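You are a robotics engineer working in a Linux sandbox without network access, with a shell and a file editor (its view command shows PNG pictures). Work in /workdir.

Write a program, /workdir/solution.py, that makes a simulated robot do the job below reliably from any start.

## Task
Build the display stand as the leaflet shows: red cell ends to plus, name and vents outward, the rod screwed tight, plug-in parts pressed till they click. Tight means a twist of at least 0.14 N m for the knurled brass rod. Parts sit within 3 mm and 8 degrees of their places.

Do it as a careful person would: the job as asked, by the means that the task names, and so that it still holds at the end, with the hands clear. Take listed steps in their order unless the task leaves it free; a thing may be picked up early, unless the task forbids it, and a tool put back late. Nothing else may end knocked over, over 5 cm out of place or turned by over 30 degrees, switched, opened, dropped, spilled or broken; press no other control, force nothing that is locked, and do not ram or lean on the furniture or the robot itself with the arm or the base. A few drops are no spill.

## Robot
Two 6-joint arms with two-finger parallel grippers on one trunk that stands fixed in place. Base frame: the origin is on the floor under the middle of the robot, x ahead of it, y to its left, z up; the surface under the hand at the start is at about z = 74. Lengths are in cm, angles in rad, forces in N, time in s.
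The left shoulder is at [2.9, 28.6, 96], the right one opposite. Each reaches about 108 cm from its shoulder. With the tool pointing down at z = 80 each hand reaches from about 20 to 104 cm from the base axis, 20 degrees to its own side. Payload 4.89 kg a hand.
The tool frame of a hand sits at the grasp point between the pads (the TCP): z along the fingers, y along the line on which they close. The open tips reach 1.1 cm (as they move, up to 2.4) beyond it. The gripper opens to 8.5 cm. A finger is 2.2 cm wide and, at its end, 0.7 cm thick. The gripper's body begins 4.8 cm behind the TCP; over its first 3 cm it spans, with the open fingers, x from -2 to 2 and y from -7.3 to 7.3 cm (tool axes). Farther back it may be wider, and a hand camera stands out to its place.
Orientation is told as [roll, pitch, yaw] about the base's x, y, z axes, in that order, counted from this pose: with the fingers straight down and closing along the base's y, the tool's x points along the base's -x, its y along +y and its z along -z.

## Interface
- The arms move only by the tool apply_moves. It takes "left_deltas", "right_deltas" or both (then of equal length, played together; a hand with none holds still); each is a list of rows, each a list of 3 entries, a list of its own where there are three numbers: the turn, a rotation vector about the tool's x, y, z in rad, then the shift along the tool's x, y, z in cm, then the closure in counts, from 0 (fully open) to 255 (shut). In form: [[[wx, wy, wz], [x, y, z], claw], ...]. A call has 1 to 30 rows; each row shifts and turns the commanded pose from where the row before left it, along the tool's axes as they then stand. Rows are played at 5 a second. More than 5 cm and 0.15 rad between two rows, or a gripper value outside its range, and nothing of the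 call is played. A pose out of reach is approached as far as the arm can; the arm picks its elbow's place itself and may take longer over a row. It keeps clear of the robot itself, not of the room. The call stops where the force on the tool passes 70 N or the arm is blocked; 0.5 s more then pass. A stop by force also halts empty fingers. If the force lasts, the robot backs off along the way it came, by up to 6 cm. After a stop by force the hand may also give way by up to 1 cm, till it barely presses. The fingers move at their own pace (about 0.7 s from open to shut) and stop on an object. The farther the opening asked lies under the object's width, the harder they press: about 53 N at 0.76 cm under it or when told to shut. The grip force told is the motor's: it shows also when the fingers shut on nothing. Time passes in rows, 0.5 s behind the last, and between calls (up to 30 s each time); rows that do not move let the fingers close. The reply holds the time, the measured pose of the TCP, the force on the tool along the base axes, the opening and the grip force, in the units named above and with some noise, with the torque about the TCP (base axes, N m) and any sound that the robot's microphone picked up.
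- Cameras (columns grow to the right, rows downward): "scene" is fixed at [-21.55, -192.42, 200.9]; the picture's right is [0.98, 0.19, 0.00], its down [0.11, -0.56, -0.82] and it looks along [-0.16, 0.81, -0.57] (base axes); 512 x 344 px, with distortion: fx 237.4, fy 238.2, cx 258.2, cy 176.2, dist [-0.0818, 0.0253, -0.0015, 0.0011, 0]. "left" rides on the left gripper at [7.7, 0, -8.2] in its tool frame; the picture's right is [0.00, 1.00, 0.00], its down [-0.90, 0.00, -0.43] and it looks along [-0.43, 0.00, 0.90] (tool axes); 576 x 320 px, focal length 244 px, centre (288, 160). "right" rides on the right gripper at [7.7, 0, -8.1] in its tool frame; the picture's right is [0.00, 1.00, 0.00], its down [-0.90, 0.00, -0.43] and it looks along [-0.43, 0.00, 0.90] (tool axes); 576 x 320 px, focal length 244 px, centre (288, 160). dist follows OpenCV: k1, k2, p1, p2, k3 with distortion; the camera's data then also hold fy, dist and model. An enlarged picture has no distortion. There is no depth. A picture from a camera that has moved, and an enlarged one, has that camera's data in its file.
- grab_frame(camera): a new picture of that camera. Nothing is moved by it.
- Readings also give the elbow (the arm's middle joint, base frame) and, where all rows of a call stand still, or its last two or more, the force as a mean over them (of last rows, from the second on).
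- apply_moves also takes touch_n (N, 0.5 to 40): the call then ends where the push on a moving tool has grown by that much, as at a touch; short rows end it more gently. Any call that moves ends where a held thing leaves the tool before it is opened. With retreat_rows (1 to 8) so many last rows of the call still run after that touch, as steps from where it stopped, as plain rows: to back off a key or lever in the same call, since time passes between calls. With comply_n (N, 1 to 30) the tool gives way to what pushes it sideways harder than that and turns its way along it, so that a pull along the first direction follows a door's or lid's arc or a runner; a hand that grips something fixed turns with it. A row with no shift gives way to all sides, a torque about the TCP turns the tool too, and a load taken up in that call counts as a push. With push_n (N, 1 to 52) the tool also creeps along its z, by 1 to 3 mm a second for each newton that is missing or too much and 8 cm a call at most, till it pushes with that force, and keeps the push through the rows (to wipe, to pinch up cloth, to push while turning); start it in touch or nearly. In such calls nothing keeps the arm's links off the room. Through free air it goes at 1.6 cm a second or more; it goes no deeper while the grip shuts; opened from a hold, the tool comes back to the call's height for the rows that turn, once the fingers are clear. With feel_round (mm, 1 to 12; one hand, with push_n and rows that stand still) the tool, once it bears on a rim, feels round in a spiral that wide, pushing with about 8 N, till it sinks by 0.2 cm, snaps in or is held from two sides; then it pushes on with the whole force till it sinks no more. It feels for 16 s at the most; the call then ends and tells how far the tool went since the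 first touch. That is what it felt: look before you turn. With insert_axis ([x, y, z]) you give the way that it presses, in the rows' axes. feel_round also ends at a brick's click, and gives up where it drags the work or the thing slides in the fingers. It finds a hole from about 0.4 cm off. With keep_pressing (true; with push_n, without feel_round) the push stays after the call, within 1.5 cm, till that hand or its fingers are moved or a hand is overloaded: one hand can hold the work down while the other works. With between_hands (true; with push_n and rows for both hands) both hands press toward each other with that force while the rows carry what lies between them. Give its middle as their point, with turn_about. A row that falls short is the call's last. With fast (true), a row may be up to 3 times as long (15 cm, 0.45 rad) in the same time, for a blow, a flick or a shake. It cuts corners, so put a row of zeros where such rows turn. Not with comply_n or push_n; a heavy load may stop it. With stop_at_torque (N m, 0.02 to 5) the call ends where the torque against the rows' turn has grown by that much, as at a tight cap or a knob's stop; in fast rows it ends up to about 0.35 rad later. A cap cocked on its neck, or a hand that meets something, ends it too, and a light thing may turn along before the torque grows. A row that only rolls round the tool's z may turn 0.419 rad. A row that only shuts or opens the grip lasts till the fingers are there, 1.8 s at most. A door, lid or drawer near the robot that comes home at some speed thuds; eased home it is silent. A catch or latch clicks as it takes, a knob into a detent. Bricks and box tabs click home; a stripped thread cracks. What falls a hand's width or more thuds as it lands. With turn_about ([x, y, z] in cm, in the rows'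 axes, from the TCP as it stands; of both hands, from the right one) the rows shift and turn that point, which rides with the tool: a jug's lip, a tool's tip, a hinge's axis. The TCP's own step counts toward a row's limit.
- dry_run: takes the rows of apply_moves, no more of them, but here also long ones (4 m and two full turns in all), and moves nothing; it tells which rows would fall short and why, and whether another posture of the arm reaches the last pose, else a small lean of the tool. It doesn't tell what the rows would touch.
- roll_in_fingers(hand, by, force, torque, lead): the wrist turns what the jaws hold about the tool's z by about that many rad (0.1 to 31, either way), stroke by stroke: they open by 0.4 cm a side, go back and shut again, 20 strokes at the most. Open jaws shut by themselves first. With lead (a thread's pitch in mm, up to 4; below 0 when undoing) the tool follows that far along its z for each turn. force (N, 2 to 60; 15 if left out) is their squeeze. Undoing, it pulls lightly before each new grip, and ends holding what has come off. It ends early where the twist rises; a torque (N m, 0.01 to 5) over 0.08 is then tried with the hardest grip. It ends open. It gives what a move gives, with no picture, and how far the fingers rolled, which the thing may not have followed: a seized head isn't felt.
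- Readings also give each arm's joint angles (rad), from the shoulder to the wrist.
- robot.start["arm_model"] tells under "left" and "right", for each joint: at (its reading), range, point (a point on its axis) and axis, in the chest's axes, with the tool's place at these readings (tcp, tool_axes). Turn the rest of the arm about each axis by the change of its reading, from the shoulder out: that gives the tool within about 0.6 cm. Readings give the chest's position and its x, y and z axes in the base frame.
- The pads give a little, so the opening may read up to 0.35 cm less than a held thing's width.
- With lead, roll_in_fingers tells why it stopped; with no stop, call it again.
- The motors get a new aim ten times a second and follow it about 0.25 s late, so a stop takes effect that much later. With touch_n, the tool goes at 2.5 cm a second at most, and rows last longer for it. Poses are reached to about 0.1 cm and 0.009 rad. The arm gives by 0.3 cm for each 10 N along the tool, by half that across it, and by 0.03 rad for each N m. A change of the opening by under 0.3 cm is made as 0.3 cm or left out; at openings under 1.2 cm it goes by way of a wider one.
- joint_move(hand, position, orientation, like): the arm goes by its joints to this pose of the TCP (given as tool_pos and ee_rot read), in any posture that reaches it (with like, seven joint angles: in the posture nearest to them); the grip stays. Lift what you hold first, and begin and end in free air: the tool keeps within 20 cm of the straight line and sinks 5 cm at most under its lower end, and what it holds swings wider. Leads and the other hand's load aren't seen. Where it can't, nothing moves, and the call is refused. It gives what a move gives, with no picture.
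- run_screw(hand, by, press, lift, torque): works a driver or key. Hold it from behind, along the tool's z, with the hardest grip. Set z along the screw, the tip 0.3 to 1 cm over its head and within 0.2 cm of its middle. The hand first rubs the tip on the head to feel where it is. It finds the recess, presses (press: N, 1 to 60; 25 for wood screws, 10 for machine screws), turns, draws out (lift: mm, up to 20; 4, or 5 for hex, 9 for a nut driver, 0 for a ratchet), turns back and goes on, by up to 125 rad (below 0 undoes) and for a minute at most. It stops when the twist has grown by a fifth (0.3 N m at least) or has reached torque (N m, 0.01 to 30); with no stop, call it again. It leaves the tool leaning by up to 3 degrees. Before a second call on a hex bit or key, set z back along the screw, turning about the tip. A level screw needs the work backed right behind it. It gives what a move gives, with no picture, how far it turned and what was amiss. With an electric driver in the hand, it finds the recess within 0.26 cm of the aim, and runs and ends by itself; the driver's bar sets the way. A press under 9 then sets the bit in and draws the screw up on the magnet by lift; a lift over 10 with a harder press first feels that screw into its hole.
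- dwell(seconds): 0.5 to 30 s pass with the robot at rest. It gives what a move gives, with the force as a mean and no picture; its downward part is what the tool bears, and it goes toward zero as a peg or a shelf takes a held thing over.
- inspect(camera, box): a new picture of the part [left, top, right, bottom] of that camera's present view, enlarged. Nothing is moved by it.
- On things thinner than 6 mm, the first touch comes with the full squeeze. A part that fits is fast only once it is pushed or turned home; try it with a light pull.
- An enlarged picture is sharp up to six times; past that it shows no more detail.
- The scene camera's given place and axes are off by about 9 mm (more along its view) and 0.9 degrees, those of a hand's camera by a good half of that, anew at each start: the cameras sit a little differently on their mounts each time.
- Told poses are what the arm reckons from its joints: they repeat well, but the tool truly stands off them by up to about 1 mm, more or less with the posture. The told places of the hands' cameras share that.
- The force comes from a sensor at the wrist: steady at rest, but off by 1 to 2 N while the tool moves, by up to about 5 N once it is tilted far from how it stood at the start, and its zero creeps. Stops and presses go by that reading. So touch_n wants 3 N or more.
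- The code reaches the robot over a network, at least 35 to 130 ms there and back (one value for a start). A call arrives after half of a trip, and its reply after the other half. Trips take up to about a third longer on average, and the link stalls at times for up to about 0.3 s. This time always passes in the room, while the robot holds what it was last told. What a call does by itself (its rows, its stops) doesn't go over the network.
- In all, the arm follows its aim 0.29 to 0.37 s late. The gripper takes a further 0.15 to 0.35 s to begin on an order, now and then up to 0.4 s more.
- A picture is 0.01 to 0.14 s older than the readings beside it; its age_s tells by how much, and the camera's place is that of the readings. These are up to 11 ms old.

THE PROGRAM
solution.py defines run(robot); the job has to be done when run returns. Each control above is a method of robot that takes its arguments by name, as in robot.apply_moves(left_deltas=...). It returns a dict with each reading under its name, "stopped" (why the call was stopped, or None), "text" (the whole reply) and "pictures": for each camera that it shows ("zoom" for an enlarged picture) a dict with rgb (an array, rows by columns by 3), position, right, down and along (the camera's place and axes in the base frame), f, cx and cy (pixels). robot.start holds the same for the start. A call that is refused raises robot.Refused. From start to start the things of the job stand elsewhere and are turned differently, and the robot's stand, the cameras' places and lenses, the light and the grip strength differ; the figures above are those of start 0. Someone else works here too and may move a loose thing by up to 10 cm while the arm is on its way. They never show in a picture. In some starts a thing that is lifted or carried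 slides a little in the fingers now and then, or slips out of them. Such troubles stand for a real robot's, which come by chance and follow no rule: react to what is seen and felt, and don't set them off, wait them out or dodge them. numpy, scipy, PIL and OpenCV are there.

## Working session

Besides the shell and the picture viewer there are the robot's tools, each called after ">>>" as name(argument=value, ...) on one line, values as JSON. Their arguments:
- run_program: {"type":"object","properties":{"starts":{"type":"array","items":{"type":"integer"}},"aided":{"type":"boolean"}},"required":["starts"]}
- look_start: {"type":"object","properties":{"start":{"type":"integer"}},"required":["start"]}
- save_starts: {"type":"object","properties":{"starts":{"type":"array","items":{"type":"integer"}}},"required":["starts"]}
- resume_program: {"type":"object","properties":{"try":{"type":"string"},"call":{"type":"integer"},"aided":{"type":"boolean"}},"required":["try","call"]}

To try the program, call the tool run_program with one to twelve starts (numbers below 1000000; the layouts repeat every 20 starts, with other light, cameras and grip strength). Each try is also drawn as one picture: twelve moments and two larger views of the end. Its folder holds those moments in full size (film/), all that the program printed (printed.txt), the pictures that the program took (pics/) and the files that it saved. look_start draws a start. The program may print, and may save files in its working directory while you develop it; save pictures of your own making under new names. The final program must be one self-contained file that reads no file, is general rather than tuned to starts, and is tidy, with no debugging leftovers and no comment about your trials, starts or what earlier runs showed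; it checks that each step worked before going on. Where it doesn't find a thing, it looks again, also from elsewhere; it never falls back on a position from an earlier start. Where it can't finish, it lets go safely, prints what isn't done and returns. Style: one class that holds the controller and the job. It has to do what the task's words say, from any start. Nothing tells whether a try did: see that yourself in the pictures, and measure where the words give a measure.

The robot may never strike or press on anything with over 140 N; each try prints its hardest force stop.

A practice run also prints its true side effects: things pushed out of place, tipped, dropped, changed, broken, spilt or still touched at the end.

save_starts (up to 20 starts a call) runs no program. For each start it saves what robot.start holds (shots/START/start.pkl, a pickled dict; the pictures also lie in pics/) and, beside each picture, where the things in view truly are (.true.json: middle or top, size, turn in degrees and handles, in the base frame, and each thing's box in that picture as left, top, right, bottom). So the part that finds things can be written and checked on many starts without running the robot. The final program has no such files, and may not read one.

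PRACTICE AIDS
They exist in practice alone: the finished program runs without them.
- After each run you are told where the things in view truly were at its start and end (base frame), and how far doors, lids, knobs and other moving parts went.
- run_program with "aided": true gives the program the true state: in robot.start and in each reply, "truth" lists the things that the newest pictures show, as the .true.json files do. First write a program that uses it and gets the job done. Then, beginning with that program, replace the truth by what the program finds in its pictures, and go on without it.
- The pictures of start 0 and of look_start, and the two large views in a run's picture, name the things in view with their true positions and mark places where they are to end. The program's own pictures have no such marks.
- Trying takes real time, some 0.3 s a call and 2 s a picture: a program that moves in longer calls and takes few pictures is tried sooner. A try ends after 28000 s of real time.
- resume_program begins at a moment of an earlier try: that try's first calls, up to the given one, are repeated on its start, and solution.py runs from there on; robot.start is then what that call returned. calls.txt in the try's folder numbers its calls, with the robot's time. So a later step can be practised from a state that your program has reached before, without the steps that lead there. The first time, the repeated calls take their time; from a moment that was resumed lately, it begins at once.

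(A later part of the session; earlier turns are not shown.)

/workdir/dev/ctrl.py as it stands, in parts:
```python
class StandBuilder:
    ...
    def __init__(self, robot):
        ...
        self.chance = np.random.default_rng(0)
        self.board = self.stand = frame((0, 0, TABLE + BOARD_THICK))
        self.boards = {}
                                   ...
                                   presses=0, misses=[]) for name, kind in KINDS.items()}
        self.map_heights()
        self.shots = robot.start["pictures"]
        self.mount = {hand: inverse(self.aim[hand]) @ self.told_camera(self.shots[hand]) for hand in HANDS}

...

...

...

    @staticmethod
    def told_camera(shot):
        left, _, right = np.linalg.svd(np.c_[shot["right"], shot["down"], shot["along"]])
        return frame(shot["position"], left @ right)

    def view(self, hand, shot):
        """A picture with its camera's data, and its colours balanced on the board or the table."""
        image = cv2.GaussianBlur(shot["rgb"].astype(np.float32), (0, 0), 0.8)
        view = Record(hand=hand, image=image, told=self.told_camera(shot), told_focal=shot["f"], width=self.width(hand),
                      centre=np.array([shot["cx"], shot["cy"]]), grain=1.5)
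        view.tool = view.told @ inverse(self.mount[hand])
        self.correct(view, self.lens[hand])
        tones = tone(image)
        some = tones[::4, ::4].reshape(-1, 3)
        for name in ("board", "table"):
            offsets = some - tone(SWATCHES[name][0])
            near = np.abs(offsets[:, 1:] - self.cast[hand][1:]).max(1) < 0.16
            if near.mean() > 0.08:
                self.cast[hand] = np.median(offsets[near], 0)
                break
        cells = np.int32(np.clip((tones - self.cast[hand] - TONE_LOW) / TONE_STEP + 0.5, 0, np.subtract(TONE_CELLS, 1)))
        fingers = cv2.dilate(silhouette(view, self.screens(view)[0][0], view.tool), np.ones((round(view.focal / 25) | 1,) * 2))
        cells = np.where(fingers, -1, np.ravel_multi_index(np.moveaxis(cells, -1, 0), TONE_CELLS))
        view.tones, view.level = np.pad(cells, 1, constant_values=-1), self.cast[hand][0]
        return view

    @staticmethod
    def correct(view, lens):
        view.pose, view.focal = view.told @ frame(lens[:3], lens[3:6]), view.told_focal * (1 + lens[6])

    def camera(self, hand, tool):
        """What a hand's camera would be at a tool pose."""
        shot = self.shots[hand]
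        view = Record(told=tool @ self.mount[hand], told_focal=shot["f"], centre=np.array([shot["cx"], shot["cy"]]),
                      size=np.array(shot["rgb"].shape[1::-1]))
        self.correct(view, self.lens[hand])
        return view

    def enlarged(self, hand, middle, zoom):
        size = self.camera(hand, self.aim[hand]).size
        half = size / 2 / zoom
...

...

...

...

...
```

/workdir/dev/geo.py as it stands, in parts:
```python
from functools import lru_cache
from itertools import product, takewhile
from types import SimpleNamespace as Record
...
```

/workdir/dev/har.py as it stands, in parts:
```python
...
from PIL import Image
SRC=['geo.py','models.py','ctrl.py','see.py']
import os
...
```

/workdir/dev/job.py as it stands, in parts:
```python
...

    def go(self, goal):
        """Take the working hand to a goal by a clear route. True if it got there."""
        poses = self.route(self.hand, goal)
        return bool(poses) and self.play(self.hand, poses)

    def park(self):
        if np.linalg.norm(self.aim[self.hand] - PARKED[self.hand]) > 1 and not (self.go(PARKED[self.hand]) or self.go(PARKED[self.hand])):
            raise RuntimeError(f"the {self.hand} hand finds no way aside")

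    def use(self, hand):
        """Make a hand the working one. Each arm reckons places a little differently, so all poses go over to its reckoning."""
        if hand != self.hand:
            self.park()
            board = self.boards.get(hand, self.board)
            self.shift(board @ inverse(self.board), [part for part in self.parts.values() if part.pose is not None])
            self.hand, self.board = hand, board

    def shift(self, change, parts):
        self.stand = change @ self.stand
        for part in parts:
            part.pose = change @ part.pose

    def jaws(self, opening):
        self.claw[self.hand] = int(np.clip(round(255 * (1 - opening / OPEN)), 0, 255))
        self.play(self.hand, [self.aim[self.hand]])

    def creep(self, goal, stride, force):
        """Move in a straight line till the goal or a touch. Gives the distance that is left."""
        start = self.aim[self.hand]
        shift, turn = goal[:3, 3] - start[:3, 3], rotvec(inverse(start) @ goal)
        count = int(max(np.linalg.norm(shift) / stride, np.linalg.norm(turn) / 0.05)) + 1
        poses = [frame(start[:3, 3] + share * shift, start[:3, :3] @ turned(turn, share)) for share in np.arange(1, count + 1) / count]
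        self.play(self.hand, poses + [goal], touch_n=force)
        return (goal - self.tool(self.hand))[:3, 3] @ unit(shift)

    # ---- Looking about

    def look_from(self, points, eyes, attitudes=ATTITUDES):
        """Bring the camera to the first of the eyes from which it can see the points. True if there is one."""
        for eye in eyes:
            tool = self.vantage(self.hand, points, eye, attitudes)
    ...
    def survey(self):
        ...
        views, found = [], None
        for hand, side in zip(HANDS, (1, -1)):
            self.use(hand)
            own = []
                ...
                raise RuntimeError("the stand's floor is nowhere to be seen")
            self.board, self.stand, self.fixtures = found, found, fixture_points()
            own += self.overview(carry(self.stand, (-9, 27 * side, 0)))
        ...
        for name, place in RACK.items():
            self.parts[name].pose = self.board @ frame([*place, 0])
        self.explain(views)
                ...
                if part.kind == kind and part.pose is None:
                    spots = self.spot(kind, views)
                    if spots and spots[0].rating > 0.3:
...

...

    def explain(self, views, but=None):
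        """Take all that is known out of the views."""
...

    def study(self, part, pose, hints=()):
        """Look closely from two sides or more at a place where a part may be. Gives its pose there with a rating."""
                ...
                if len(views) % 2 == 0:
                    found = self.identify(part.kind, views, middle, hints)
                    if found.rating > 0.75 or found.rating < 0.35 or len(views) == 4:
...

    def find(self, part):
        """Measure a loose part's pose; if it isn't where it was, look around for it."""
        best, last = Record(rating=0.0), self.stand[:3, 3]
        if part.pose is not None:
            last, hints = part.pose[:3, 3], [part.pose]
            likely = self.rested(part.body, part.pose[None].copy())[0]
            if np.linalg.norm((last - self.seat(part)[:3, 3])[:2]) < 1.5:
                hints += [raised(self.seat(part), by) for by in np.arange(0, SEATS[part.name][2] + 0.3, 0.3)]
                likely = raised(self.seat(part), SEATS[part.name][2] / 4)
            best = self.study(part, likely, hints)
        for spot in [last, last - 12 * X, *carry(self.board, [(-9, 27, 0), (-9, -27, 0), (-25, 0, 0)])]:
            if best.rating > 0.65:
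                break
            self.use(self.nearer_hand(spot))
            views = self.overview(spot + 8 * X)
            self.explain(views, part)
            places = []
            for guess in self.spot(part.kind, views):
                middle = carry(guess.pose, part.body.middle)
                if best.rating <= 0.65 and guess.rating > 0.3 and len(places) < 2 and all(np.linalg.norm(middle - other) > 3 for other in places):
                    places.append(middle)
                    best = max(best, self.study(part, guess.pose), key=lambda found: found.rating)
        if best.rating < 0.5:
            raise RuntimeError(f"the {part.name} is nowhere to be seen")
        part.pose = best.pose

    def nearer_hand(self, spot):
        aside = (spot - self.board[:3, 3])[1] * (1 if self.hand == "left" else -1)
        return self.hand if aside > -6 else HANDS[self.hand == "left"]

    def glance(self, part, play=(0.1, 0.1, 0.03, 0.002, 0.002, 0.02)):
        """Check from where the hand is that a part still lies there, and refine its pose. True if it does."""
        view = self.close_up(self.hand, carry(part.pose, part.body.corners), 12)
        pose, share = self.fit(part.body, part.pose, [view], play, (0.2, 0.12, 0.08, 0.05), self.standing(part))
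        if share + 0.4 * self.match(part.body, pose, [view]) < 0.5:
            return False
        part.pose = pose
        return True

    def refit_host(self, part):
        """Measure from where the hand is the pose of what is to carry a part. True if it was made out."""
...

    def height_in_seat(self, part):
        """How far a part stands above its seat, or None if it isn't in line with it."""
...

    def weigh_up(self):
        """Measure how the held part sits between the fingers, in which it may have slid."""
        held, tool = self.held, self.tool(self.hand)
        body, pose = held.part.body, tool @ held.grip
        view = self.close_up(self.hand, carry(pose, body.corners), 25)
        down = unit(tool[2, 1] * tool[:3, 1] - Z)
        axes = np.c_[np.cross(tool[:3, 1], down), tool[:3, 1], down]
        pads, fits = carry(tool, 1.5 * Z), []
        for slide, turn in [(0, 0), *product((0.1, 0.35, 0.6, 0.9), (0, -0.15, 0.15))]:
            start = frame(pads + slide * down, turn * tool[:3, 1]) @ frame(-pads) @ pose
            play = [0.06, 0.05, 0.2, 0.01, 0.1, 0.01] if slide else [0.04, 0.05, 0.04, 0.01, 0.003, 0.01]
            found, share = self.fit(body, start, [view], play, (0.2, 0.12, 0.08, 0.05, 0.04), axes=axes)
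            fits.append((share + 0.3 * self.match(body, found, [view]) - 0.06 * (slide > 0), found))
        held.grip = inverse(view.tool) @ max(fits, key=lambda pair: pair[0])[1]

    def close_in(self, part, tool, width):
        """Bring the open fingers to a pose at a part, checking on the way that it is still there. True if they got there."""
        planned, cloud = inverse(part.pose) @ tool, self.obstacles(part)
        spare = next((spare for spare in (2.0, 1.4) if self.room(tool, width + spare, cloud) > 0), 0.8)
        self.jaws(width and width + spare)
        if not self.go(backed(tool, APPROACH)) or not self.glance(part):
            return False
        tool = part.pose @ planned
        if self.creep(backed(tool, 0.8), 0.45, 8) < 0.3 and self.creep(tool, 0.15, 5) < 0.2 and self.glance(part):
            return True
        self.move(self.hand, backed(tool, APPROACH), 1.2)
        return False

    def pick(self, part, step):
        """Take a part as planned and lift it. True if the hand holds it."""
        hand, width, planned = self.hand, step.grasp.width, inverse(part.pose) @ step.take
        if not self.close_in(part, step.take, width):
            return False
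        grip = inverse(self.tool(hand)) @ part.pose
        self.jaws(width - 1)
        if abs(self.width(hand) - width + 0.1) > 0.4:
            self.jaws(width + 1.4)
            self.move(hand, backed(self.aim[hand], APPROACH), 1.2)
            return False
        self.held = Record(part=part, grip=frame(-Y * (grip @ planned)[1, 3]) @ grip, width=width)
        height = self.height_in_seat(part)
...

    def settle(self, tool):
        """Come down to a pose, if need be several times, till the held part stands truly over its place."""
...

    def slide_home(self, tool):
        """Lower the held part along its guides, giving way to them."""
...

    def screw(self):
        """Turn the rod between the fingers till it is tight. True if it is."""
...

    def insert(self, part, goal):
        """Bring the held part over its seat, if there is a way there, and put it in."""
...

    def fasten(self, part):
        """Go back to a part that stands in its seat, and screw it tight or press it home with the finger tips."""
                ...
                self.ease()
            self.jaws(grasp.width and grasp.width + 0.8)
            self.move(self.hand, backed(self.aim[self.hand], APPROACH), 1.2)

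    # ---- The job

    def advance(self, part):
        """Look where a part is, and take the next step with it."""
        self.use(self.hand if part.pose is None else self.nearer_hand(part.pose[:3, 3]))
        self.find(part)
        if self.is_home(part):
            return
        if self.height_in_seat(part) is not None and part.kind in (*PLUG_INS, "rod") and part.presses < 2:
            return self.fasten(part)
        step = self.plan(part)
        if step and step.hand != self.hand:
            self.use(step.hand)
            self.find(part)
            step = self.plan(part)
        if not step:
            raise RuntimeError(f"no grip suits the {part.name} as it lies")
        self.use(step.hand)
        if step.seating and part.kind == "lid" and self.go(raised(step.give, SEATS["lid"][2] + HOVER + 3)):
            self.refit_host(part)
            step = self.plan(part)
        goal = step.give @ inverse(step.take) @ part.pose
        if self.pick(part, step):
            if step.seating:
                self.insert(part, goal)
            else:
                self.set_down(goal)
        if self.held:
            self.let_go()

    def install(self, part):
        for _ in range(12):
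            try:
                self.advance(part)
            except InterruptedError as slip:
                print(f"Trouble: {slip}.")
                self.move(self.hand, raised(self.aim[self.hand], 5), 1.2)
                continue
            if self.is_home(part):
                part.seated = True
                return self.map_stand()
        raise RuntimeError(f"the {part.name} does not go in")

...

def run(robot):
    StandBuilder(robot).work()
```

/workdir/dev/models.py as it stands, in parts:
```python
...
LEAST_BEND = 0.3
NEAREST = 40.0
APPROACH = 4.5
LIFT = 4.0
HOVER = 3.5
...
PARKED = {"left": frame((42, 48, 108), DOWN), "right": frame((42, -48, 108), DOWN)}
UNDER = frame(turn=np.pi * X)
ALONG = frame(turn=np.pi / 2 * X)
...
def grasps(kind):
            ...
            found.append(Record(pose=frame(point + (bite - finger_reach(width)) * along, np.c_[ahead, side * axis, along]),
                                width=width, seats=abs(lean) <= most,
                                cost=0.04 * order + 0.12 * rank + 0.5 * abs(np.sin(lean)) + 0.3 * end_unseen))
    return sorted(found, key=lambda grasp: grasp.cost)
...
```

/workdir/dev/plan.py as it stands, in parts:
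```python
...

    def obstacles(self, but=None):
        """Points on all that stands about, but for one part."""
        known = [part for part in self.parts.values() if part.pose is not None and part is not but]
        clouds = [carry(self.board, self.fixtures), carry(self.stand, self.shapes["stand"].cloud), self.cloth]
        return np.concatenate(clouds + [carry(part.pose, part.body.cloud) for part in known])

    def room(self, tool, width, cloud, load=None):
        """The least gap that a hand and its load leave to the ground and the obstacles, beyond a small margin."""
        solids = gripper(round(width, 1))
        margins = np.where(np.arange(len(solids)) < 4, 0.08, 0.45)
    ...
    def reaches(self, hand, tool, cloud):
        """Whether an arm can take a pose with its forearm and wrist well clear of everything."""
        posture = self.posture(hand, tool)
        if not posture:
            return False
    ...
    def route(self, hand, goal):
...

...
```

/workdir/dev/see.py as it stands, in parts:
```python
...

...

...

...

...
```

```bash
cd /workdir/dev; python3 - <<'EOF'
def sub(f, a, b, n=1):
    s=open(f).read(); assert s.count(a)>=1, (f,a); assert n==0 or s.count(a)==n, (f,a,s.count(a)); open(f,'w').write(s.replace(a,b))
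def between(f,a,b,new):
    s=open(f).read(); i=s.index(a); j=s.index(b,i) if b else len(s); open(f,'w').write(s[:i]+new+s[j:])
m='models.py'
sub(m,'''width=width, seats=abs(lean) <= most,
''','''width=width, suits={"rest": True, "seat": abs(lean) <= most, "offer": axis is Z},
''')
sub(m,'UNDER = frame','MIDAIR = np.array([48.0, 0.0, 93.0])\nUNDER = frame')
sub('geo.py','from itertools import product, takewhile','from itertools import product, takewhile, zip_longest')
sub('ctrl.py','frame((0, 0, TABLE + BOARD_THICK))','frame((300, 0, TABLE + BOARD_THICK))')
sub('ctrl.py','        self.map_heights()\n','        self.heights = None\n')
sub('see.py','''        body, fits = part.body, []
''','''        body, fits = part.body, []
        self.map_heights(part)
''')
sub('see.py','''        body, spots, found = part.body, [], []
''','''        body, spots, found = part.body, [], []
        self.map_heights(part)
''')
sub('see.py','''    def rested(self, body, poses, level=None):
        """The poses, lowered or raised till the body touches what is under it."""
        points = body.cloud[::1 + len(body.cloud) // 150] @ poses[:, :3, :3].transpose(0, 2, 1) + poses[:, None, :3, 3]
        poses[:, 2, 3] -= (points[..., 2] - (level or self.support)(points)).min(1)
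        return poses
''','''    @staticmethod
    def rested(body, poses, level):
        """The poses, lowered or raised till the body touches the level under it."""
        poses = np.array(poses)
        points = body.cloud[::1 + len(body.cloud) // 150] @ poses[:, :3, :3].transpose(0, 2, 1) + poses[:, None, :3, 3]
        poses[:, 2, 3] -= (points[..., 2] - level(points)).min(1)
        return poses
''')
sub('see.py','self.rested(body, seeds) if','self.rested(body, seeds, self.support) if')
sub('see.py','merits = merit(self.rested(body, tried) if resting else tried).reshape(-1, 30)','tried = self.rested(body, tried, self.support) if resting else tried\n            merits = merit(tried).reshape(-1, 30)')
sub('see.py','self.rested(body, pose[None].copy(), level)','self.rested(body, [pose], level)')
p='plan.py'
between(p,'    def obstacles','    def room','''    def obstacles(self, but=None):
        """Points on all that stands about, but for one part, and on the other hand while it holds something out."""
        clouds = [carry(self.board, board_cloud()), carry(self.stand, self.shapes["stand"].cloud), self.cloth]
        other = OTHER[self.hand]
        if self.loads[other]:
            clouds.append(carry(self.aim[other], gripper_cloud(round(self.width(other), 1))))
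        return np.concatenate(clouds + [carry(part.pose, part.body.cloud) for part in self.known(but)])

''')
sub(p,'''        """Whether an arm can take a pose with its forearm and wrist well clear of everything."""
        posture = self.posture(hand, tool)
        if not posture:
''','''        """Whether an arm can take a pose with its forearm and wrist well clear of everything, the parked arm included."""
        posture = self.posture(hand, tool)
        if not posture or SIDE[hand] * tool[1, 3] < -FARTHEST_ACROSS:
''')
sub(m,'NEAREST = 40.0\n','NEAREST = 40.0\nFARTHEST_ACROSS = 32.0\n')
sub(p,'(0, 4, 8, 12, 17, 23, 30)','(0, 2, 4, 6, 8, 12, 17, 23, 30)')
sub(p,'''        cloud, best, most = self.obstacles(), None, 0.6
''','''        cloud, width, best, most = self.obstacles(), round(self.width(hand), 1), None, 0.6
''')
sub(p,'hidden(gripper(OPEN)[:6]','hidden(gripper(width)[:6]')
sub(p,'self.room(tool, OPEN, cloud) > 1.2','self.room(tool, width, cloud, self.held) > 1.2')
sub(p,'''        usable = (tools[:, 2, 2] < -0.3) & (np.abs(tools[:, 2, 1]) < 0.5)
''','''        for miss in part.misses:
            alike = np.abs((tools[:, :3, :3] * miss[:3, :3]).sum(1)).min(1) > 0.97
            costs += 0.25 * alike * (np.linalg.norm(tools[:, :3, 3] - miss[:3, 3], axis=1) < 1)
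        usable = (tools[:, 2, 2] < -0.3) & (np.abs(tools[:, 2, 1]) < 0.82)
''')
sub(p,'Record(tool=tool, cost=cost), cost','Record(tool=tool, grip=inverse(tool) @ pose, cost=cost), cost')
between(p,'    @staticmethod\n    def transfer','    def seat(self','''    @staticmethod
    def transfer(hand, part, source, target, purpose):
        """The best grasp that has access at both ends of a move, or None. The purpose is "seat", "rest" or "offer"."""
        best = None
        for number, grasp in enumerate(grasps(part.kind)):
            if best and grasp.cost > best.cost:
                break
            if grasp.suits[purpose] and source(number) and target(number):
                take, give = source(number), target(number)
                if not best or grasp.cost + take.cost + give.cost < best.cost:
                    best = Record(hand=hand, purpose=purpose, width=grasp.width, take=take.tool, give=give.tool,
                                  goal=give.tool @ take.grip, cost=grasp.cost + take.cost + give.cost)
        return best

    def free_poses(self, part, turn):
        """The handiest few poses in which a part, turned so, rests on level ground with room around it."""
        footprint = thinned((part.body.cloud - part.body.middle) @ turn.T * [1, 1, 0], 0.3 * part.body.radius ** 0.5)
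        grid = carry(self.board, [(x, y, 0) for x in range(-30, 16, 2) for y in range(-40, 41, 2)])
        level = np.ptp(self.ground(grid[:, None] + footprint + 0.7 * unit(footprint)), axis=1) == 0
        grid = grid[level & (grid[:, 0] > NEAREST)]
        cloud = self.obstacles(part)
        cloud = thinned(cloud[cloud[:, 2] > self.board[2, 3] + 0.1] * [1, 1, 0], 0.5)
        space = cKDTree(cloud[:, :2]).query((grid[:, None] + footprint)[..., :2])[0].min(1)
        cost = 0.08 * np.linalg.norm(grid - carry(self.stand, -12 * X), axis=1) + 0.05 * np.linalg.norm(grid - part.pose[:3, 3], axis=1)
        order, spots = np.argsort(cost - np.minimum(space, 8)), []
        for spot in grid[order][space[order] > 1]:
            if len(spots) < 4 and all(np.linalg.norm(spot - other) > 9 for other in spots):
                spots.append(spot)
        return [self.rested(part.body, [frame(spot - turn @ part.body.middle, turn)], self.ground)[0] for spot in spots]

    def stopovers(self, part, pose, upright):
        """Groups of poses in which a part may be set down on its way, upright or on a side: each group at all headings."""
        ups = (pose @ np.array(SYMMETRIES[part.kind]))[:, 2, :3]
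        sides = sorted(unit(np.array(RESTS[part.kind][1:], float).reshape(-1, 3)), key=lambda side: -(ups @ side).max())
        for up in [Z] if upright else sides[:2]:
            spins = SPINS[::24 if part.kind in ROUND and upright else 2]
            turns = [spin[:3, :3] @ Rotation.align_vectors(Z, up)[0].as_matrix() for spin in spins]
            for group in zip_longest(*[self.free_poses(part, turn) for turn in turns]):
                yield [pose for pose in group if pose is not None]

    def transfers(self, hand, part, source, targets, purpose):
        """The possible transfers of a part to any of some poses, the best first."""
        steps = [self.transfer(hand, part, source, self.reacher(hand, part, target, LIFT), purpose) for target in targets]
        return sorted(filter(None, steps), key=lambda step: step.cost)

    def next_step(self, hand, part, pose, depth, seats):
        """A transfer that seats a part, or after which at most so many more do. A flat panel is offered to the other hand."""
        source = self.reacher(hand, part, pose, LIFT)
        if depth == 0:
            return self.transfer(hand, part, source, seats[hand], "seat")
        if depth == 2 and part.kind in PANELS:
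            top = unit(Z - SIDE[hand] * Y)
            offers = [frame(MIDAIR - 2.2 * top, np.c_[np.cross(way, top), way, top]) for way in (X, -X)]
            return next(iter(self.transfers(hand, part, source, offers, "offer")), None)
        if not any(source(number) for number in range(len(grasps(part.kind)))):
            return None
        for targets in self.stopovers(part, pose, depth == 1):
            for step in self.transfers(hand, part, source, targets, "rest")[:6]:
                if any(self.next_step(each, part, step.goal, depth - 1, seats) for each in (hand, OTHER[hand])):
                    return step
        return None

    def plan(self, part, hands=HANDS, depths=3):
        """The first transfer on the shortest way to a part's seat, or None."""
        seats = {hand: self.reacher(hand, part, self.seat(part), SEATS[part.name][2] + HOVER) for hand in HANDS}
        if not any(seats[hand](number) for number, grasp in enumerate(grasps(part.kind)) if grasp.suits["seat"] for hand in HANDS):
            raise RuntimeError(f"there is no room to put the {part.name} in")
        steps = (self.next_step(hand, part, part.pose, depth, seats)
                 for depth, hand in product(range(depths), sorted(hands, key=lambda each: each != self.hand)))
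        return next(filter(None, steps), None)

''')
j='job.py'
between(j,'    def go(self','    def creep','''    def go(self, goal):
        """Take the working hand to a goal by a clear route. True if it got there."""
        for _ in range(3):
            poses = self.route(self.hand, goal)
            if poses and self.play(self.hand, poses):
                return True
            if not poses or self.reply["stopped"]:
                break
        return False

    def park(self):
        hand = self.hand
        if np.linalg.norm(self.aim[hand] - PARKED[hand]) > 1 and not self.go(PARKED[hand]):
            self.creep(raised(self.aim[hand], 8), 0.45, 15)
            if not self.go(PARKED[hand]):
                raise RuntimeError(f"the {hand} hand finds no way aside")

    def use(self, hand):
        """Make a hand the working one, and park the other."""
        if hand != self.hand:
            self.park()
            self.switch()

    def switch(self):
        """Go on with the other hand. Each arm reckons places a little differently, so all poses go over to its reckoning."""
        if self.held:
            self.held.part.pose = self.tool(self.hand) @ self.held.grip
        self.hand = OTHER[self.hand]
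        board = self.boards.get(self.hand, self.board)
        self.shift(board @ inverse(self.board), self.known())
        self.board = board

    def shift(self, change, parts):
        self.stand = change @ self.stand
        for part in parts:
            part.pose = change @ part.pose

    def jaws(self, opening):
        aim = self.aim[self.hand]
        self.claw[self.hand] = int(np.clip(round(255 * (1 - opening / OPEN)), 0, 255))
        if self.play(self.hand, [aim]):
            self.aim[self.hand] = aim

    def withdraw(self, opening):
        self.jaws(opening)
        self.move(self.hand, backed(self.aim[self.hand], APPROACH), 1.2)

''')
sub(j,'''        for hand, side in zip(HANDS, (1, -1)):
''','''        for hand, side in SIDE.items():
''')
sub(j,'self.board, self.stand, self.fixtures = found, found, fixture_points()','self.board = self.stand = found')
sub(j,'self.board @ frame([*place, 0])','self.board @ place')
sub(j,'self.spot(kind, views)','self.spot(part, views)')
between(j,'    def explain','    def study','''    def explain(self, views, lost=None):
        """Take all that is known out of the views. A part that is lost may lie on the other things, so only their colours go."""
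        for view in views:
            self.blank(view, [LEAFLET, LABEL], self.board)
            self.blank(view, self.shapes["stand"].solids, self.stand, not lost)
            for part in self.known(lost):
                self.blank(view, part.body.solids, part.pose, not lost or part.body.radius < 4)

''')
sub(j,'self.identify(part.kind, views','self.identify(part, views')
between(j,'    def standing','    def height_in_seat','''    def find(self, part):
        """Measure a loose part's pose; if it isn't where it was, look around for it."""
        best, last = Record(rating=0.0), self.stand[:3, 3]
        if part.pose is not None:
            last, hints = carry(part.pose, part.body.middle), [part.pose]
            self.map_heights(part)
            likely = self.rested(part.body, [part.pose], self.support)[0]
            if np.linalg.norm((part.pose - self.seat(part))[:2, 3]) < 1.5:
                hints += [raised(self.seat(part), by) for by in np.arange(0, SEATS[part.name][2] + 0.3, 0.3)]
                likely = raised(self.seat(part), SEATS[part.name][2] / 4)
            best = self.study(part, likely, hints)
        views, places = [], []
        lookouts = [(last + 6 * X, 0.44), (last - 16 * X, 0)]
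        lookouts += [(carry(self.board, (x, y, 0)), pitch) for x, pitch in ((-9, 0), (-18, 0.44)) for y in (24, -24)]
        for spot, pitch in lookouts:
            if best.rating > 0.65:
                break
            self.use(self.nearer_hand(spot))
            views += self.overview(spot, pitch)
            self.explain(views, part)
            most = len(places) + 2
            for guess in self.spot(part, views) if views else []:
                middle = carry(guess.pose, part.body.middle)
                if best.rating <= 0.65 and guess.rating > 0.3 and len(places) < most and all(np.linalg.norm(middle - other) > 2 for other in places):
                    places.append(middle)
                    self.use(self.nearer_hand(middle))
                    best = max(best, self.study(part, guess.pose, [guess.pose]), key=lambda found: found.rating)
        if best.rating < 0.5:
            raise RuntimeError(f"the {part.name} is nowhere to be seen")
        part.pose = best.pose

    def nearer_hand(self, spot):
        return self.hand if (spot - self.board[:3, 3])[1] * SIDE[self.hand] > -6 else OTHER[self.hand]

    def glance(self, part, play=(0.1, 0.1, 0.005, 0.001, 0.001, 0.02)):
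        """Check from where the hand is that a part still lies there, and refine its pose. True if it does."""
        view = self.close_up(self.hand, carry(part.pose, part.body.corners), 12)
        reaches = (0.4, 0.3) * bool(self.loads[OTHER[self.hand]]) + (0.2, 0.12, 0.08, 0.05)
        pose, share = self.fit(part.body, part.pose, [view], play, reaches, self.standing(part))
        if share + 0.3 * self.match(part.body, pose, [view]) < 0.45:
            return False
        part.pose = pose
        return True

    def refit(self, host=None):
        """Measure from where the hand is the pose of the stand, or of a part in it. True if it was made out."""
        body, pose = (host.body, host.pose) if host else (self.shapes["stand"], self.stand)
        screens = self.standing(host)[host is None:]
        if self.held:
            screens.append((self.held.part.body.solids, self.tool(self.hand) @ self.held.grip))
        view = self.close_up(self.hand, carry(pose, body.corners))
        play = [0.1, 0.1, 0.005, 0.002, 0.002, 0.005] if host else [0.15, 0.15, 0.03, 1e-4, 1e-4, 0.01]
        found, share = self.fit(body, pose, [view], play, (0.35, 0.2, 0.12, 0.08, 0.05, 0.04), screens)
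        if share > 0.5 and host:
            host.pose = found
        elif share > 0.5:
            self.shift(found @ inverse(self.stand), [part for part in self.parts.values() if part.seated])
        return share > 0.5

    def find_stand(self):
        """Look around for the stand when it is no longer where it was."""
        lid = self.parts["lid"]
        body, last = (lid.body, lid.pose) if lid.seated else (self.shapes["stand"], self.stand)
        views = self.overview(last[:3, 3] - 14 * X)
        if views:
            seeds = [last @ frame((x, y, 0), heading * Z) for x, y in product(range(-12, 13, 3), repeat=2) for heading in (-0.5, 0, 0.5)]
            fits = [self.fit(body, pose, views, [0.5, 0.5, 0.002, 1e-4, 1e-4, 0.05], (0.8, 0.5, 0.3, 0.2, 0.15))
                    for pose in [last, *self.search(body, views, np.array(seeds), [1.5, 1.5, 0], [0, 0, 0.15])[0]]]
            pose, share = max(fits, key=lambda pair: pair[1])
            if share > 0.4:
                self.shift(pose @ inverse(last), [part for part in self.parts.values() if part.seated])

''')
between(j,'    def weigh_up','    def settle','''    def weigh_up(self):
        """Measure how the held part sits between the fingers, in which it may have slid down or turned."""
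        held, tool = self.held, self.tool(self.hand)
        body, pose = held.part.body, tool @ held.grip
        view = self.close_up(self.hand, carry(pose, body.corners), 25)
        down = unit(tool[2, 1] * tool[:3, 1] - Z)
        axes = np.c_[np.cross(tool[:3, 1], down), tool[:3, 1], down]
        pads, fits = carry(tool, 1.5 * Z), []
        for slide, turn in product((0, 0.3, 0.6), (0, -0.08, 0.08)):
            start = frame(pads + slide * down, turn * tool[:3, 1]) @ frame(-pads) @ pose
            play = [0.02 if turn else 0.004, 0.05, 0.3, 0.001, 0.1 if turn else 0.001, 0.01]
            found, share = self.fit(body, start, [view], play, (0.2, 0.12, 0.08, 0.05, 0.04), axes=axes)
            fits.append((share + 0.3 * self.match(body, found, [view]) - 0.03 * (slide > 0) - 0.12 * (turn != 0), found))
        held.grip = inverse(view.tool) @ max(fits, key=lambda pair: pair[0])[1]

    def close_in(self, part, tool, width):
        """Bring the open fingers to a pose at a part, checking on the way that it is still there. True if they got there."""
        planned, cloud = inverse(part.pose) @ tool, self.obstacles(part)
        spare = next((spare for spare in (2.0, 1.4) if min(self.room(backed(tool, by), width + spare, cloud) for by in (0, 2, APPROACH)) > 0), 0.8)
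        self.jaws(width and width + spare)
        if not self.go(backed(tool, APPROACH)) or not self.glance(part):
            return False
        tool = part.pose @ planned
        if self.creep(backed(tool, 0.8), 0.45, 8) < 0.3 and self.creep(tool, 0.15, 5) < 0.2 and self.glance(part):
            return True
        self.move(self.hand, backed(tool, APPROACH), 1.2)
        return False

    def grip(self, part, step):
        """Close the fingers on a part as planned. True if they hold it."""
        hand, planned = self.hand, inverse(part.pose) @ step.take
        if self.close_in(part, step.take, step.width):
            off = inverse(self.tool(hand)) @ part.pose @ planned
            self.jaws(step.width - 1)
            if abs(self.width(hand) - step.width + 0.1) < 0.4:
                grip = frame(off[:3, 3] * [1, 0, 1], rotvec(off) * Y) @ inverse(planned)
                self.loads[hand] = Record(part=part, grip=grip, width=step.width, taken=step.take)
                return True
            self.withdraw(max(step.width, self.width(hand)) + 0.8)
        part.misses.append(step.take)
        return False

    def lift(self, part):
        height = self.height_in_seat(part)
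        part.fast, part.presses = False, 0
        self.move(self.hand, raised(self.aim[self.hand], LIFT if height is None else SEATS[part.name][2] - height + 2), 1.2)
        self.weigh_up()

    def release(self):
        held, self.loads[self.hand] = self.held, None
        held.part.pose = self.tool(self.hand) @ held.grip
        self.withdraw(held.width + 0.8)

    def hand_over(self, part, offer):
        """Hold the part out and take it with the other hand. Gives that hand's step, or None."""
        step = None
        if self.go(offer.give):
            self.weigh_up()
            self.switch()
            step = self.plan(part, [self.hand], 2)
            if step and self.grip(part, step):
                self.switch()
                self.release()
            else:
                step = None
            self.use(OTHER[self.hand])
        if step is None:
            part.misses.append(offer.give)
        return step

    def set_down(self, goal):
        """Put the held part on the ground at a pose, if there is a way there."""
        if self.go(raised(goal @ inverse(self.held.grip), LIFT)):
            self.weigh_up()
            tool = goal @ inverse(self.held.grip)
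            if self.creep(raised(tool, 0.5), 0.45, 6) < 0.3:
                self.creep(raised(tool, -0.3), 0.08, 3)
            self.release()

    def let_go(self):
        """Put the held part down in a free place, or else lower it onto whatever is under it."""
        held = self.held
        steepest = min(self.tool(self.hand), held.taken, key=lambda tool: tool[2, 2])
        for goal in self.free_poses(held.part, (steepest @ held.grip)[:3, :3]):
            if self.held and self.room(goal @ inverse(held.grip), held.width + 0.8, self.obstacles()) > 0:
                self.set_down(goal)
        if self.held:
            lowest = carry(self.tool(self.hand) @ held.grip, held.part.body.corners)[:, 2].min()
            self.creep(raised(self.aim[self.hand], TABLE - lowest), 0.3, 4)
            self.release()

''')
between(j,'    def slide_home','    def screw','''    def slide_home(self, tool, feel):
        """Lower the held part along its guides, giving way to them. Where it sticks, feel round for them if so told."""
        stalls = 0
        while self.height_over(tool) > 0.25 and stalls < 2 + feel:
            before = self.height_over(tool)
            self.push(6 + 2 * stalls, int(min(30, 8 + 7 * before)), comply_n=1)
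            if before - self.height_over(tool) < 0.1:
                stalls += 1
                if feel and stalls == 1 and before > 1:
                    self.push(10, feel_round=2)
        self.ease()

    def plug_in(self, tool, feel):
        """Press the held part down, harder and harder, till it clicks. True if it did."""
        self.clicked = False
        if not self.push(4, 12, comply_n=1) and not any(self.push(force) for force in (20, 35, 50)) and feel:
            self.ease()
            if self.height_over(tool) > 0.2:
                self.push(50, feel_round=2.5)
        self.ease()
        return self.clicked

''')
between(j,'    def insert','    def fasten','''    def enter(self, part, tool, feel):
        """Lower the held part into its seat, where the tool will have the given pose. True if it went at least part way in."""
        entry = SEATS[part.name][2]
        self.settle(raised(tool, entry + 0.6))
        if part.kind == "rod":
            self.push(4, 15, comply_n=1)
            self.ease()
            part.fast = self.screw()
            return True
        if part.kind in PLUG_INS:
            part.fast = self.plug_in(tool, feel)
        else:
            self.slide_home(tool, feel)
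        if part.fast or self.height_over(tool) < max(entry - 1.2, entry / 2):
            return True
        self.move(self.hand, raised(self.aim[self.hand], HOVER), 1.0)
        return False

    def insert(self, part, goal):
        """Bring the held part over its seat, put it in and check it. If it does not enter, it stays in the hand."""
        variant, host = inverse(self.seat(part)) @ goal, self.parts.get(SEATS[part.name][0])
        for again in (False, True):
            if not self.go(raised(self.seat(part) @ variant @ inverse(self.held.grip), SEATS[part.name][2] + HOVER)):
                return
            self.weigh_up()
            if part.kind != "lid" and not self.refit() and not again:
                self.find_stand()
                continue
            if host:
                self.refit(host)
            tool = self.seat(part) @ variant @ inverse(self.held.grip)
            if self.enter(part, tool, again):
                felt_home = part.fast or self.height_over(tool) < 0.25
                self.release()
                doubtful, part.pose = raised(part.pose, 0.3), self.seat(part) @ variant
                if not felt_home or not self.glance(part, (0.02, 0.02, 0.2, 0.02, 0.02, 0.02)):
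                    part.pose = doubtful
                return

''')
sub(j,'''            self.jaws(grasp.width and grasp.width + 0.8)
            self.move(self.hand, backed(self.aim[self.hand], APPROACH), 1.2)
''','''            self.withdraw(grasp.width and grasp.width + 0.8)
''')
between(j,'    def advance','def run(','''    def advance(self, part):
        """Look where a part is, and take the next step with it."""
        self.use(self.hand if part.pose is None else self.nearer_hand(part.pose[:3, 3]))
        self.find(part)
        if self.is_home(part):
            return
        if self.height_in_seat(part) is not None and part.kind in (*PLUG_INS, "rod") and part.presses < 2:
            return self.fasten(part)
        step = self.plan(part)
        if step and step.hand != self.hand:
            self.use(step.hand)
            self.find(part)
            step = self.plan(part)
        if not step:
            raise RuntimeError(f"no grip suits the {part.name} as it lies")
        self.use(step.hand)
        if step.purpose == "seat" and part.kind == "lid":
            # Once in the hand, the lid hides the stand from the camera.
            if self.go(raised(step.give, SEATS["lid"][2] + HOVER + 3)) and not self.refit():
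                return self.find_stand()
            step = self.plan(part, [self.hand]) or step
        if self.grip(part, step):
            self.lift(part)
            step = self.hand_over(part, step) if step.purpose == "offer" else step
            if step and step.purpose == "seat":
                self.insert(part, step.goal)
            elif step:
                self.set_down(step.goal)
        if self.held:
            self.let_go()

    def install(self, part):
        for _ in range(14):
            try:
                self.advance(part)
            except InterruptedError as slip:
                print(f"Trouble: {slip}.")
                self.move(self.hand, raised(self.aim[self.hand], 5), 1.2)
                continue
            if self.is_home(part):
                part.seated = True
                return
        raise RuntimeError(f"the {part.name} does not go in")

    def leave(self):
        """Put down whatever a hand still holds, and take both hands out of the way."""
        for _ in HANDS:
            try:
                if self.held:
                    self.let_go()
                self.park()
            except (RuntimeError, InterruptedError, self.robot.Refused) as trouble:
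                print(f"Trouble: {trouble}.")
            self.switch()

    def work(self):
        try:
            self.survey()
            for part in self.parts.values():
                self.install(part)
        except (RuntimeError, self.robot.Refused) as trouble:
            print(f"Stopped: {trouble}.")
        self.leave()
        missing = [part.name for part in self.parts.values() if not part.seated]
        print("Not fitted: " + ", ".join(missing) + "." if missing else "The stand is built.")


''')
EOF
cat > t14.py <<'EOF'
from har import *
cal=pickle.load(open('cal.pkl','rb')); out,_=pickle.load(open('poses.pkl','rb')); cloth=pickle.load(open('cloth.pkl','rb'))
def scene(s):
    b=builder(s); b.board=b.stand=cal[s]['left'][1]; b.cloth=cloth[s]
    for n,p in RACK.items(): b.parts[n].pose=b.stand@p
    for key,(k,p) in out.items():
        if key[0]==s: [x for x in b.parts.values() if x.kind==k and x.pose is None][0].pose=p
    return b
tl=lambda T:round(np.degrees(np.arccos(np.clip(-T[2,2],-1,1))))
if __name__=='__main__':
  for s in map(int,sys.argv[1:]):
    b=scene(s); log=[]
    for part in b.parts.values():
        t=time.time(); txt=''
        for k in range(4):
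            b.hand=b.nearer_hand(part.pose[:3,3]); st=b.plan(part)
            if not st: txt+=' NONE'; break
            txt+=f" {st.hand[0]}{tl(st.take)}>{tl(st.give)}"+(f"w{st.width}" if part.kind in('dimmer','cell') and st.width not in (1.92,1.42) else '')+(f"c{st.cost:.1f}" if st.cost>1 and st.purpose=='seat' else '')
            part.pose=st.goal
            if st.purpose=='seat': break
        part.pose=b.seat(part); part.seated=True
        if txt not in (' l0>0',' r0>0'): log.append(f"{part.name}:{txt}"+(f" {time.time()-t:.0f}s" if time.time()-t>6 else ''))
    print(s,' | '.join(log),flush=True)
EOF
export OMP_NUM_THREADS=1 OPENBLAS_NUM_THREADS=1; (timeout 550 python3 t14.py 0 1 2 3 4 5 6 7 8 9 > a.out 2>&1 &) ; timeout 550 python3 t14.py 10 11 12 13 14 15 16 17 18 19 > b.out 2>&1; sleep 20; cat a.out b.out
```

```text
0 weight: r25>25c1.1 10s | front cell: l2>0 | back cell: l2>0 | dimmer: l28>18w0.88 r63>45w1.78 l0>0 11s | relay: l10>10 | name panel: l5>5 | vent panel: l5>5 | rod: r46>50 r0>0 | knob: r1>0 | head: r1>0
1 weight: r8>25 6s | back cell: l3>0 | dimmer: l68>40w1.78 l0>0 | relay: l4>5 | name panel: l5>5 | vent panel: l5>5 | rod: r46>50 r0>0 | knob: r4>5 | head: r1>0
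2 weight: r25>25c1.0 8s | front cell: l2>0 | back cell: l3>0 | dimmer: l19>18w0.88 l63>45w1.78 l0>0 13s | relay: l15>15 | name panel: l5>5 | vent panel: l5>5 | flange: r1>0 7s | knob: r3>0
3 weight: r25>25 9s | front cell: l2>0 | back cell: l3>0 | dimmer: l18>18w0.88 l63>45w1.78 l0>0 7s | relay: l0>0 l45>45 l0>0 15s | name panel: l5>5 | vent panel: l5>5 | flange: r1>0 8s | knob: r2>0 | head: r1>0
4 weight: l25>25c1.0 10s | front cell: l3>0 | back cell: l2>0 | dimmer: l53>40w1.78 l0>0 | name panel: l5>5 | vent panel: l5>5 | rod: r20>70 r0>0 | knob: r34>5
5 weight: l25>25c1.0 9s | front cell: l4>0 | back cell: l3>0 | dimmer: l63>45w1.78 l0>0 | relay: l5>5 | name panel: l5>5 | vent panel: l5>5 | rod: r40>55 r0>0 | knob: r1>0
6 weight: r25>25c1.0 10s | front cell: l5>0 | back cell: l2>0 | dimmer: l63>45w1.78 l0>0 | name panel: l5>5 | vent panel: l5>5 | rod: r36>60 r0>0 | knob: r2>0 | head: r1>0
7 weight: l25>25c1.0 10s | back cell: l3>0 | dimmer: NONE | relay: l0>0 l45>45 l0>0 11s | name panel: l5>5 | vent panel: l5>5 | rod: r46>50 r0>0 | knob: r1>0 7s | head: r1>0
8 weight: r25>25c1.0 10s | front cell: l3>0 | back cell: l4>5 | dimmer: l62>58w1.78 l63>45w1.78 l0>0 7s | relay: l10>10 l45>45 l0>0 8s | name panel: l5>5 | vent panel: l5>5 | rod: r41>55 r0>0 | knob: r2>0 | head: r1>0
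9 weight: l25>25c1.0 9s | front cell: l9>0 | back cell: l2>0 | dimmer: l59>40w1.78 l0>0 | relay: l0>0 l5>5 8s | name panel: l5>5 | vent panel: l5>5 | right panel: l5>5 | rod: r46>50 r0>0 | knob: r33>5 | head: r1>0
10 weight: r24>25c1.0 9s | front cell: l1>0 | back cell: l4>0 | dimmer: l19>18w0.88 l63>45w1.78 l0>0 7s | name panel: l5>5 | vent panel: l5>5 | flange: r1>0 7s | rod: r46>45 r0>0 | knob: r2>0 | head: r1>0
11 weight: r25>25c1.1 10s | front cell: l3>0 | back cell: l2>0 | dimmer: l18>18w0.88 l63>45w1.78 l0>0 13s | relay: l0>0 l45>45 l0>0 8s | name panel: l5>5 | vent panel: l5>5 | flange: r1>0 | rod: r45>50 r0>0 | knob: r2>0 | head: r1>0
12 weight: l25>25c1.0 11s | front cell: l1>0 | back cell: l1>0 | dimmer: l18>18w0.88 r63>45w1.78 l0>0 11s | relay: l5>5 | name panel: l5>5 | vent panel: l5>5 | flange: r1>0 7s | rod: r41>55 r0>0 | knob: r2>0 | head: r1>0
13 weight: l25>25c1.0 9s | front cell: l1>0 | back cell: l3>0 | dimmer: NONE | relay: l11>10 | name panel: l5>5 | vent panel: l5>5 | rod: r34>70 r0>0 | knob: r2>0
14 weight: l25>25c1.0 10s | front cell: l3>0 | back cell: l2>0 | dimmer: l53>40w1.78 l0>0 | name panel: l5>5 | vent panel: l5>5 | flange: r1>0 9s | rod: r54>35 r0>0 | knob: r1>0
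15 weight: l25>25c1.0 12s | front cell: l4>0 | back cell: l1>0 | dimmer: l63>45w1.78 l0>0 | relay: l5>5 | name panel: l5>5 | vent panel: l5>5 | flange: r1>0 8s | rod: r41>55 r0>0 | knob: r25>5
16 weight: l25>25c1.0 11s | front cell: l4>1 | back cell: l5>5 | dimmer: l63>45w1.78 l0>1 | relay: l6>5 l0>1 6s | name panel: l5>5 | vent panel: l5>5 | left panel: l1>1 | right panel: l1>1 | lid: r0>1 | flange: r0>1 7s | rod: r41>55 r0>1 | knob: r1>1 | head: r0>1
17 weight: l25>25c1.0 9s | back cell: l3>0 | dimmer: l64>45w1.78 l0>0 | relay: l1>0 | name panel: l5>5 | vent panel: l5>5 | rod: r23>65 r0>0 | knob: r1>0
18 weight: l25>25c1.0 9s | front cell: l1>0 | back cell: l2>0 | dimmer: l62>50w1.78 l0>0 | name panel: l5>5 | vent panel: l5>5 | rod: r31>70 r0>0 | knob: r1>0 | head: r1>0
19 weight: l25>25c1.0 9s | front cell: l4>0 | back cell: l1>0 | dimmer: l63>45w1.78 l10>10 | relay: l0>0 r0>0 12s | name panel: l5>5 | vent panel: l10>10 | right panel: l15>15 | rod: r48>55 r0>0 | knob: r1>0
```

```bash
cd /workdir/dev
export OMP_NUM_THREADS=1 OPENBLAS_NUM_THREADS=1; cat > t18.py <<'EOF'
from t14 import *
for s in (7,13,0,8):
    b=scene(s); p=b.parts['dimmer']
    for n in ('weight','front cell','back cell'): q=b.parts[n]; q.pose=b.seat(q); q.seated=True
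    print(s,'up in part',p.pose[2,:3].round(2),'board pos',carry(inverse(b.board),carry(p.pose,p.body.middle)).round(1),'shaft dir',p.pose[:3,2].round(2),'y',p.pose[:3,1].round(2))
    src=b.reacher('left',p,p.pose,LIFT); ok={}
    for i,g in enumerate(grasps('dimmer')):
        a=src(i)
        if a:
            al=g.pose[:3,2]; ok.setdefault((g.width,int(abs(g.pose[:3,1]).argmax())),set()).add(round(np.degrees(np.arctan2(al[0]+al[1],-al[2]))))
    for k,v in ok.items(): print('  ',k,sorted(v))
b=scene(5); p=b.parts['name panel']
src=b.reacher('left',p,p.pose,LIFT); dst=b.reacher('left',p,b.seat(p),8)
for i,g in enumerate(grasps('long panel')[:12]):
    a,c=src(i),dst(i); print(round(g.cost,2),g.pose[:3,3].round(2),g.pose[:3,0].round(2),a and round(a.cost,2),c and round(c.cost,2))
EOF
python3 t18.py
```

```text
7 up in part [ 0.88 -0.29 -0.37] board pos [-16.3  33.4   0.5] shaft dir [-0.72 -0.59 -0.37] y [-0.51  0.81 -0.29]
13 up in part [ 0.91 -0.22 -0.36] board pos [-16.9  34.5   0.6] shaft dir [-0.76 -0.54 -0.36] y [-0.5   0.84 -0.22]
0 up in part [ 0.88  0.   -0.47] board pos [-15.9  25.3   0.6] shaft dir [-0.82 -0.32 -0.47] y [-0.37  0.93  0.  ]
   (0.88, 1) [-90, -80, -70]
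8 up in part [ 0.91 -0.2  -0.36] board pos [-16.2  35.1   0.5] shaft dir [-0.28 -0.89 -0.36] y [-0.91  0.37 -0.2 ]
   (1.78, 1) [-50]
0.0 [ 0.   -2.9   4.84] [ 0. -1.  0.] 0.06 0.27
0.0 [ 0.   -2.9   1.96] [ 0. -1. -0.] None None
0.04 [0.   2.9  4.84] [-0.  1.  0.] 0.06 0.3
0.04 [0.   2.9  1.96] [-0.  1.  0.] None None
0.04 [ 0.   -2.77  4.84] [ 0.   -1.    0.09] 0.07 None
0.04 [ 0.   -3.03  4.84] [ 0.   -1.   -0.09] 0.07 0.14
0.08 [ 0.   -6.5   4.84] [ 0. -1.  0.] 0.06 0.07
0.08 [ 0.   -6.5   1.96] [ 0. -1. -0.] None None
0.08 [0.   3.03 4.84] [ 0.    1.   -0.09] 0.07 0.14
0.08 [0.   2.77 4.84] [-0.    1.    0.09] 0.07 None
0.09 [ 0.   -2.65  1.98] [ 0.   -0.98 -0.17] None None
0.09 [ 0.   -3.15  1.98] [ 0.   -0.98  0.17] None None
```

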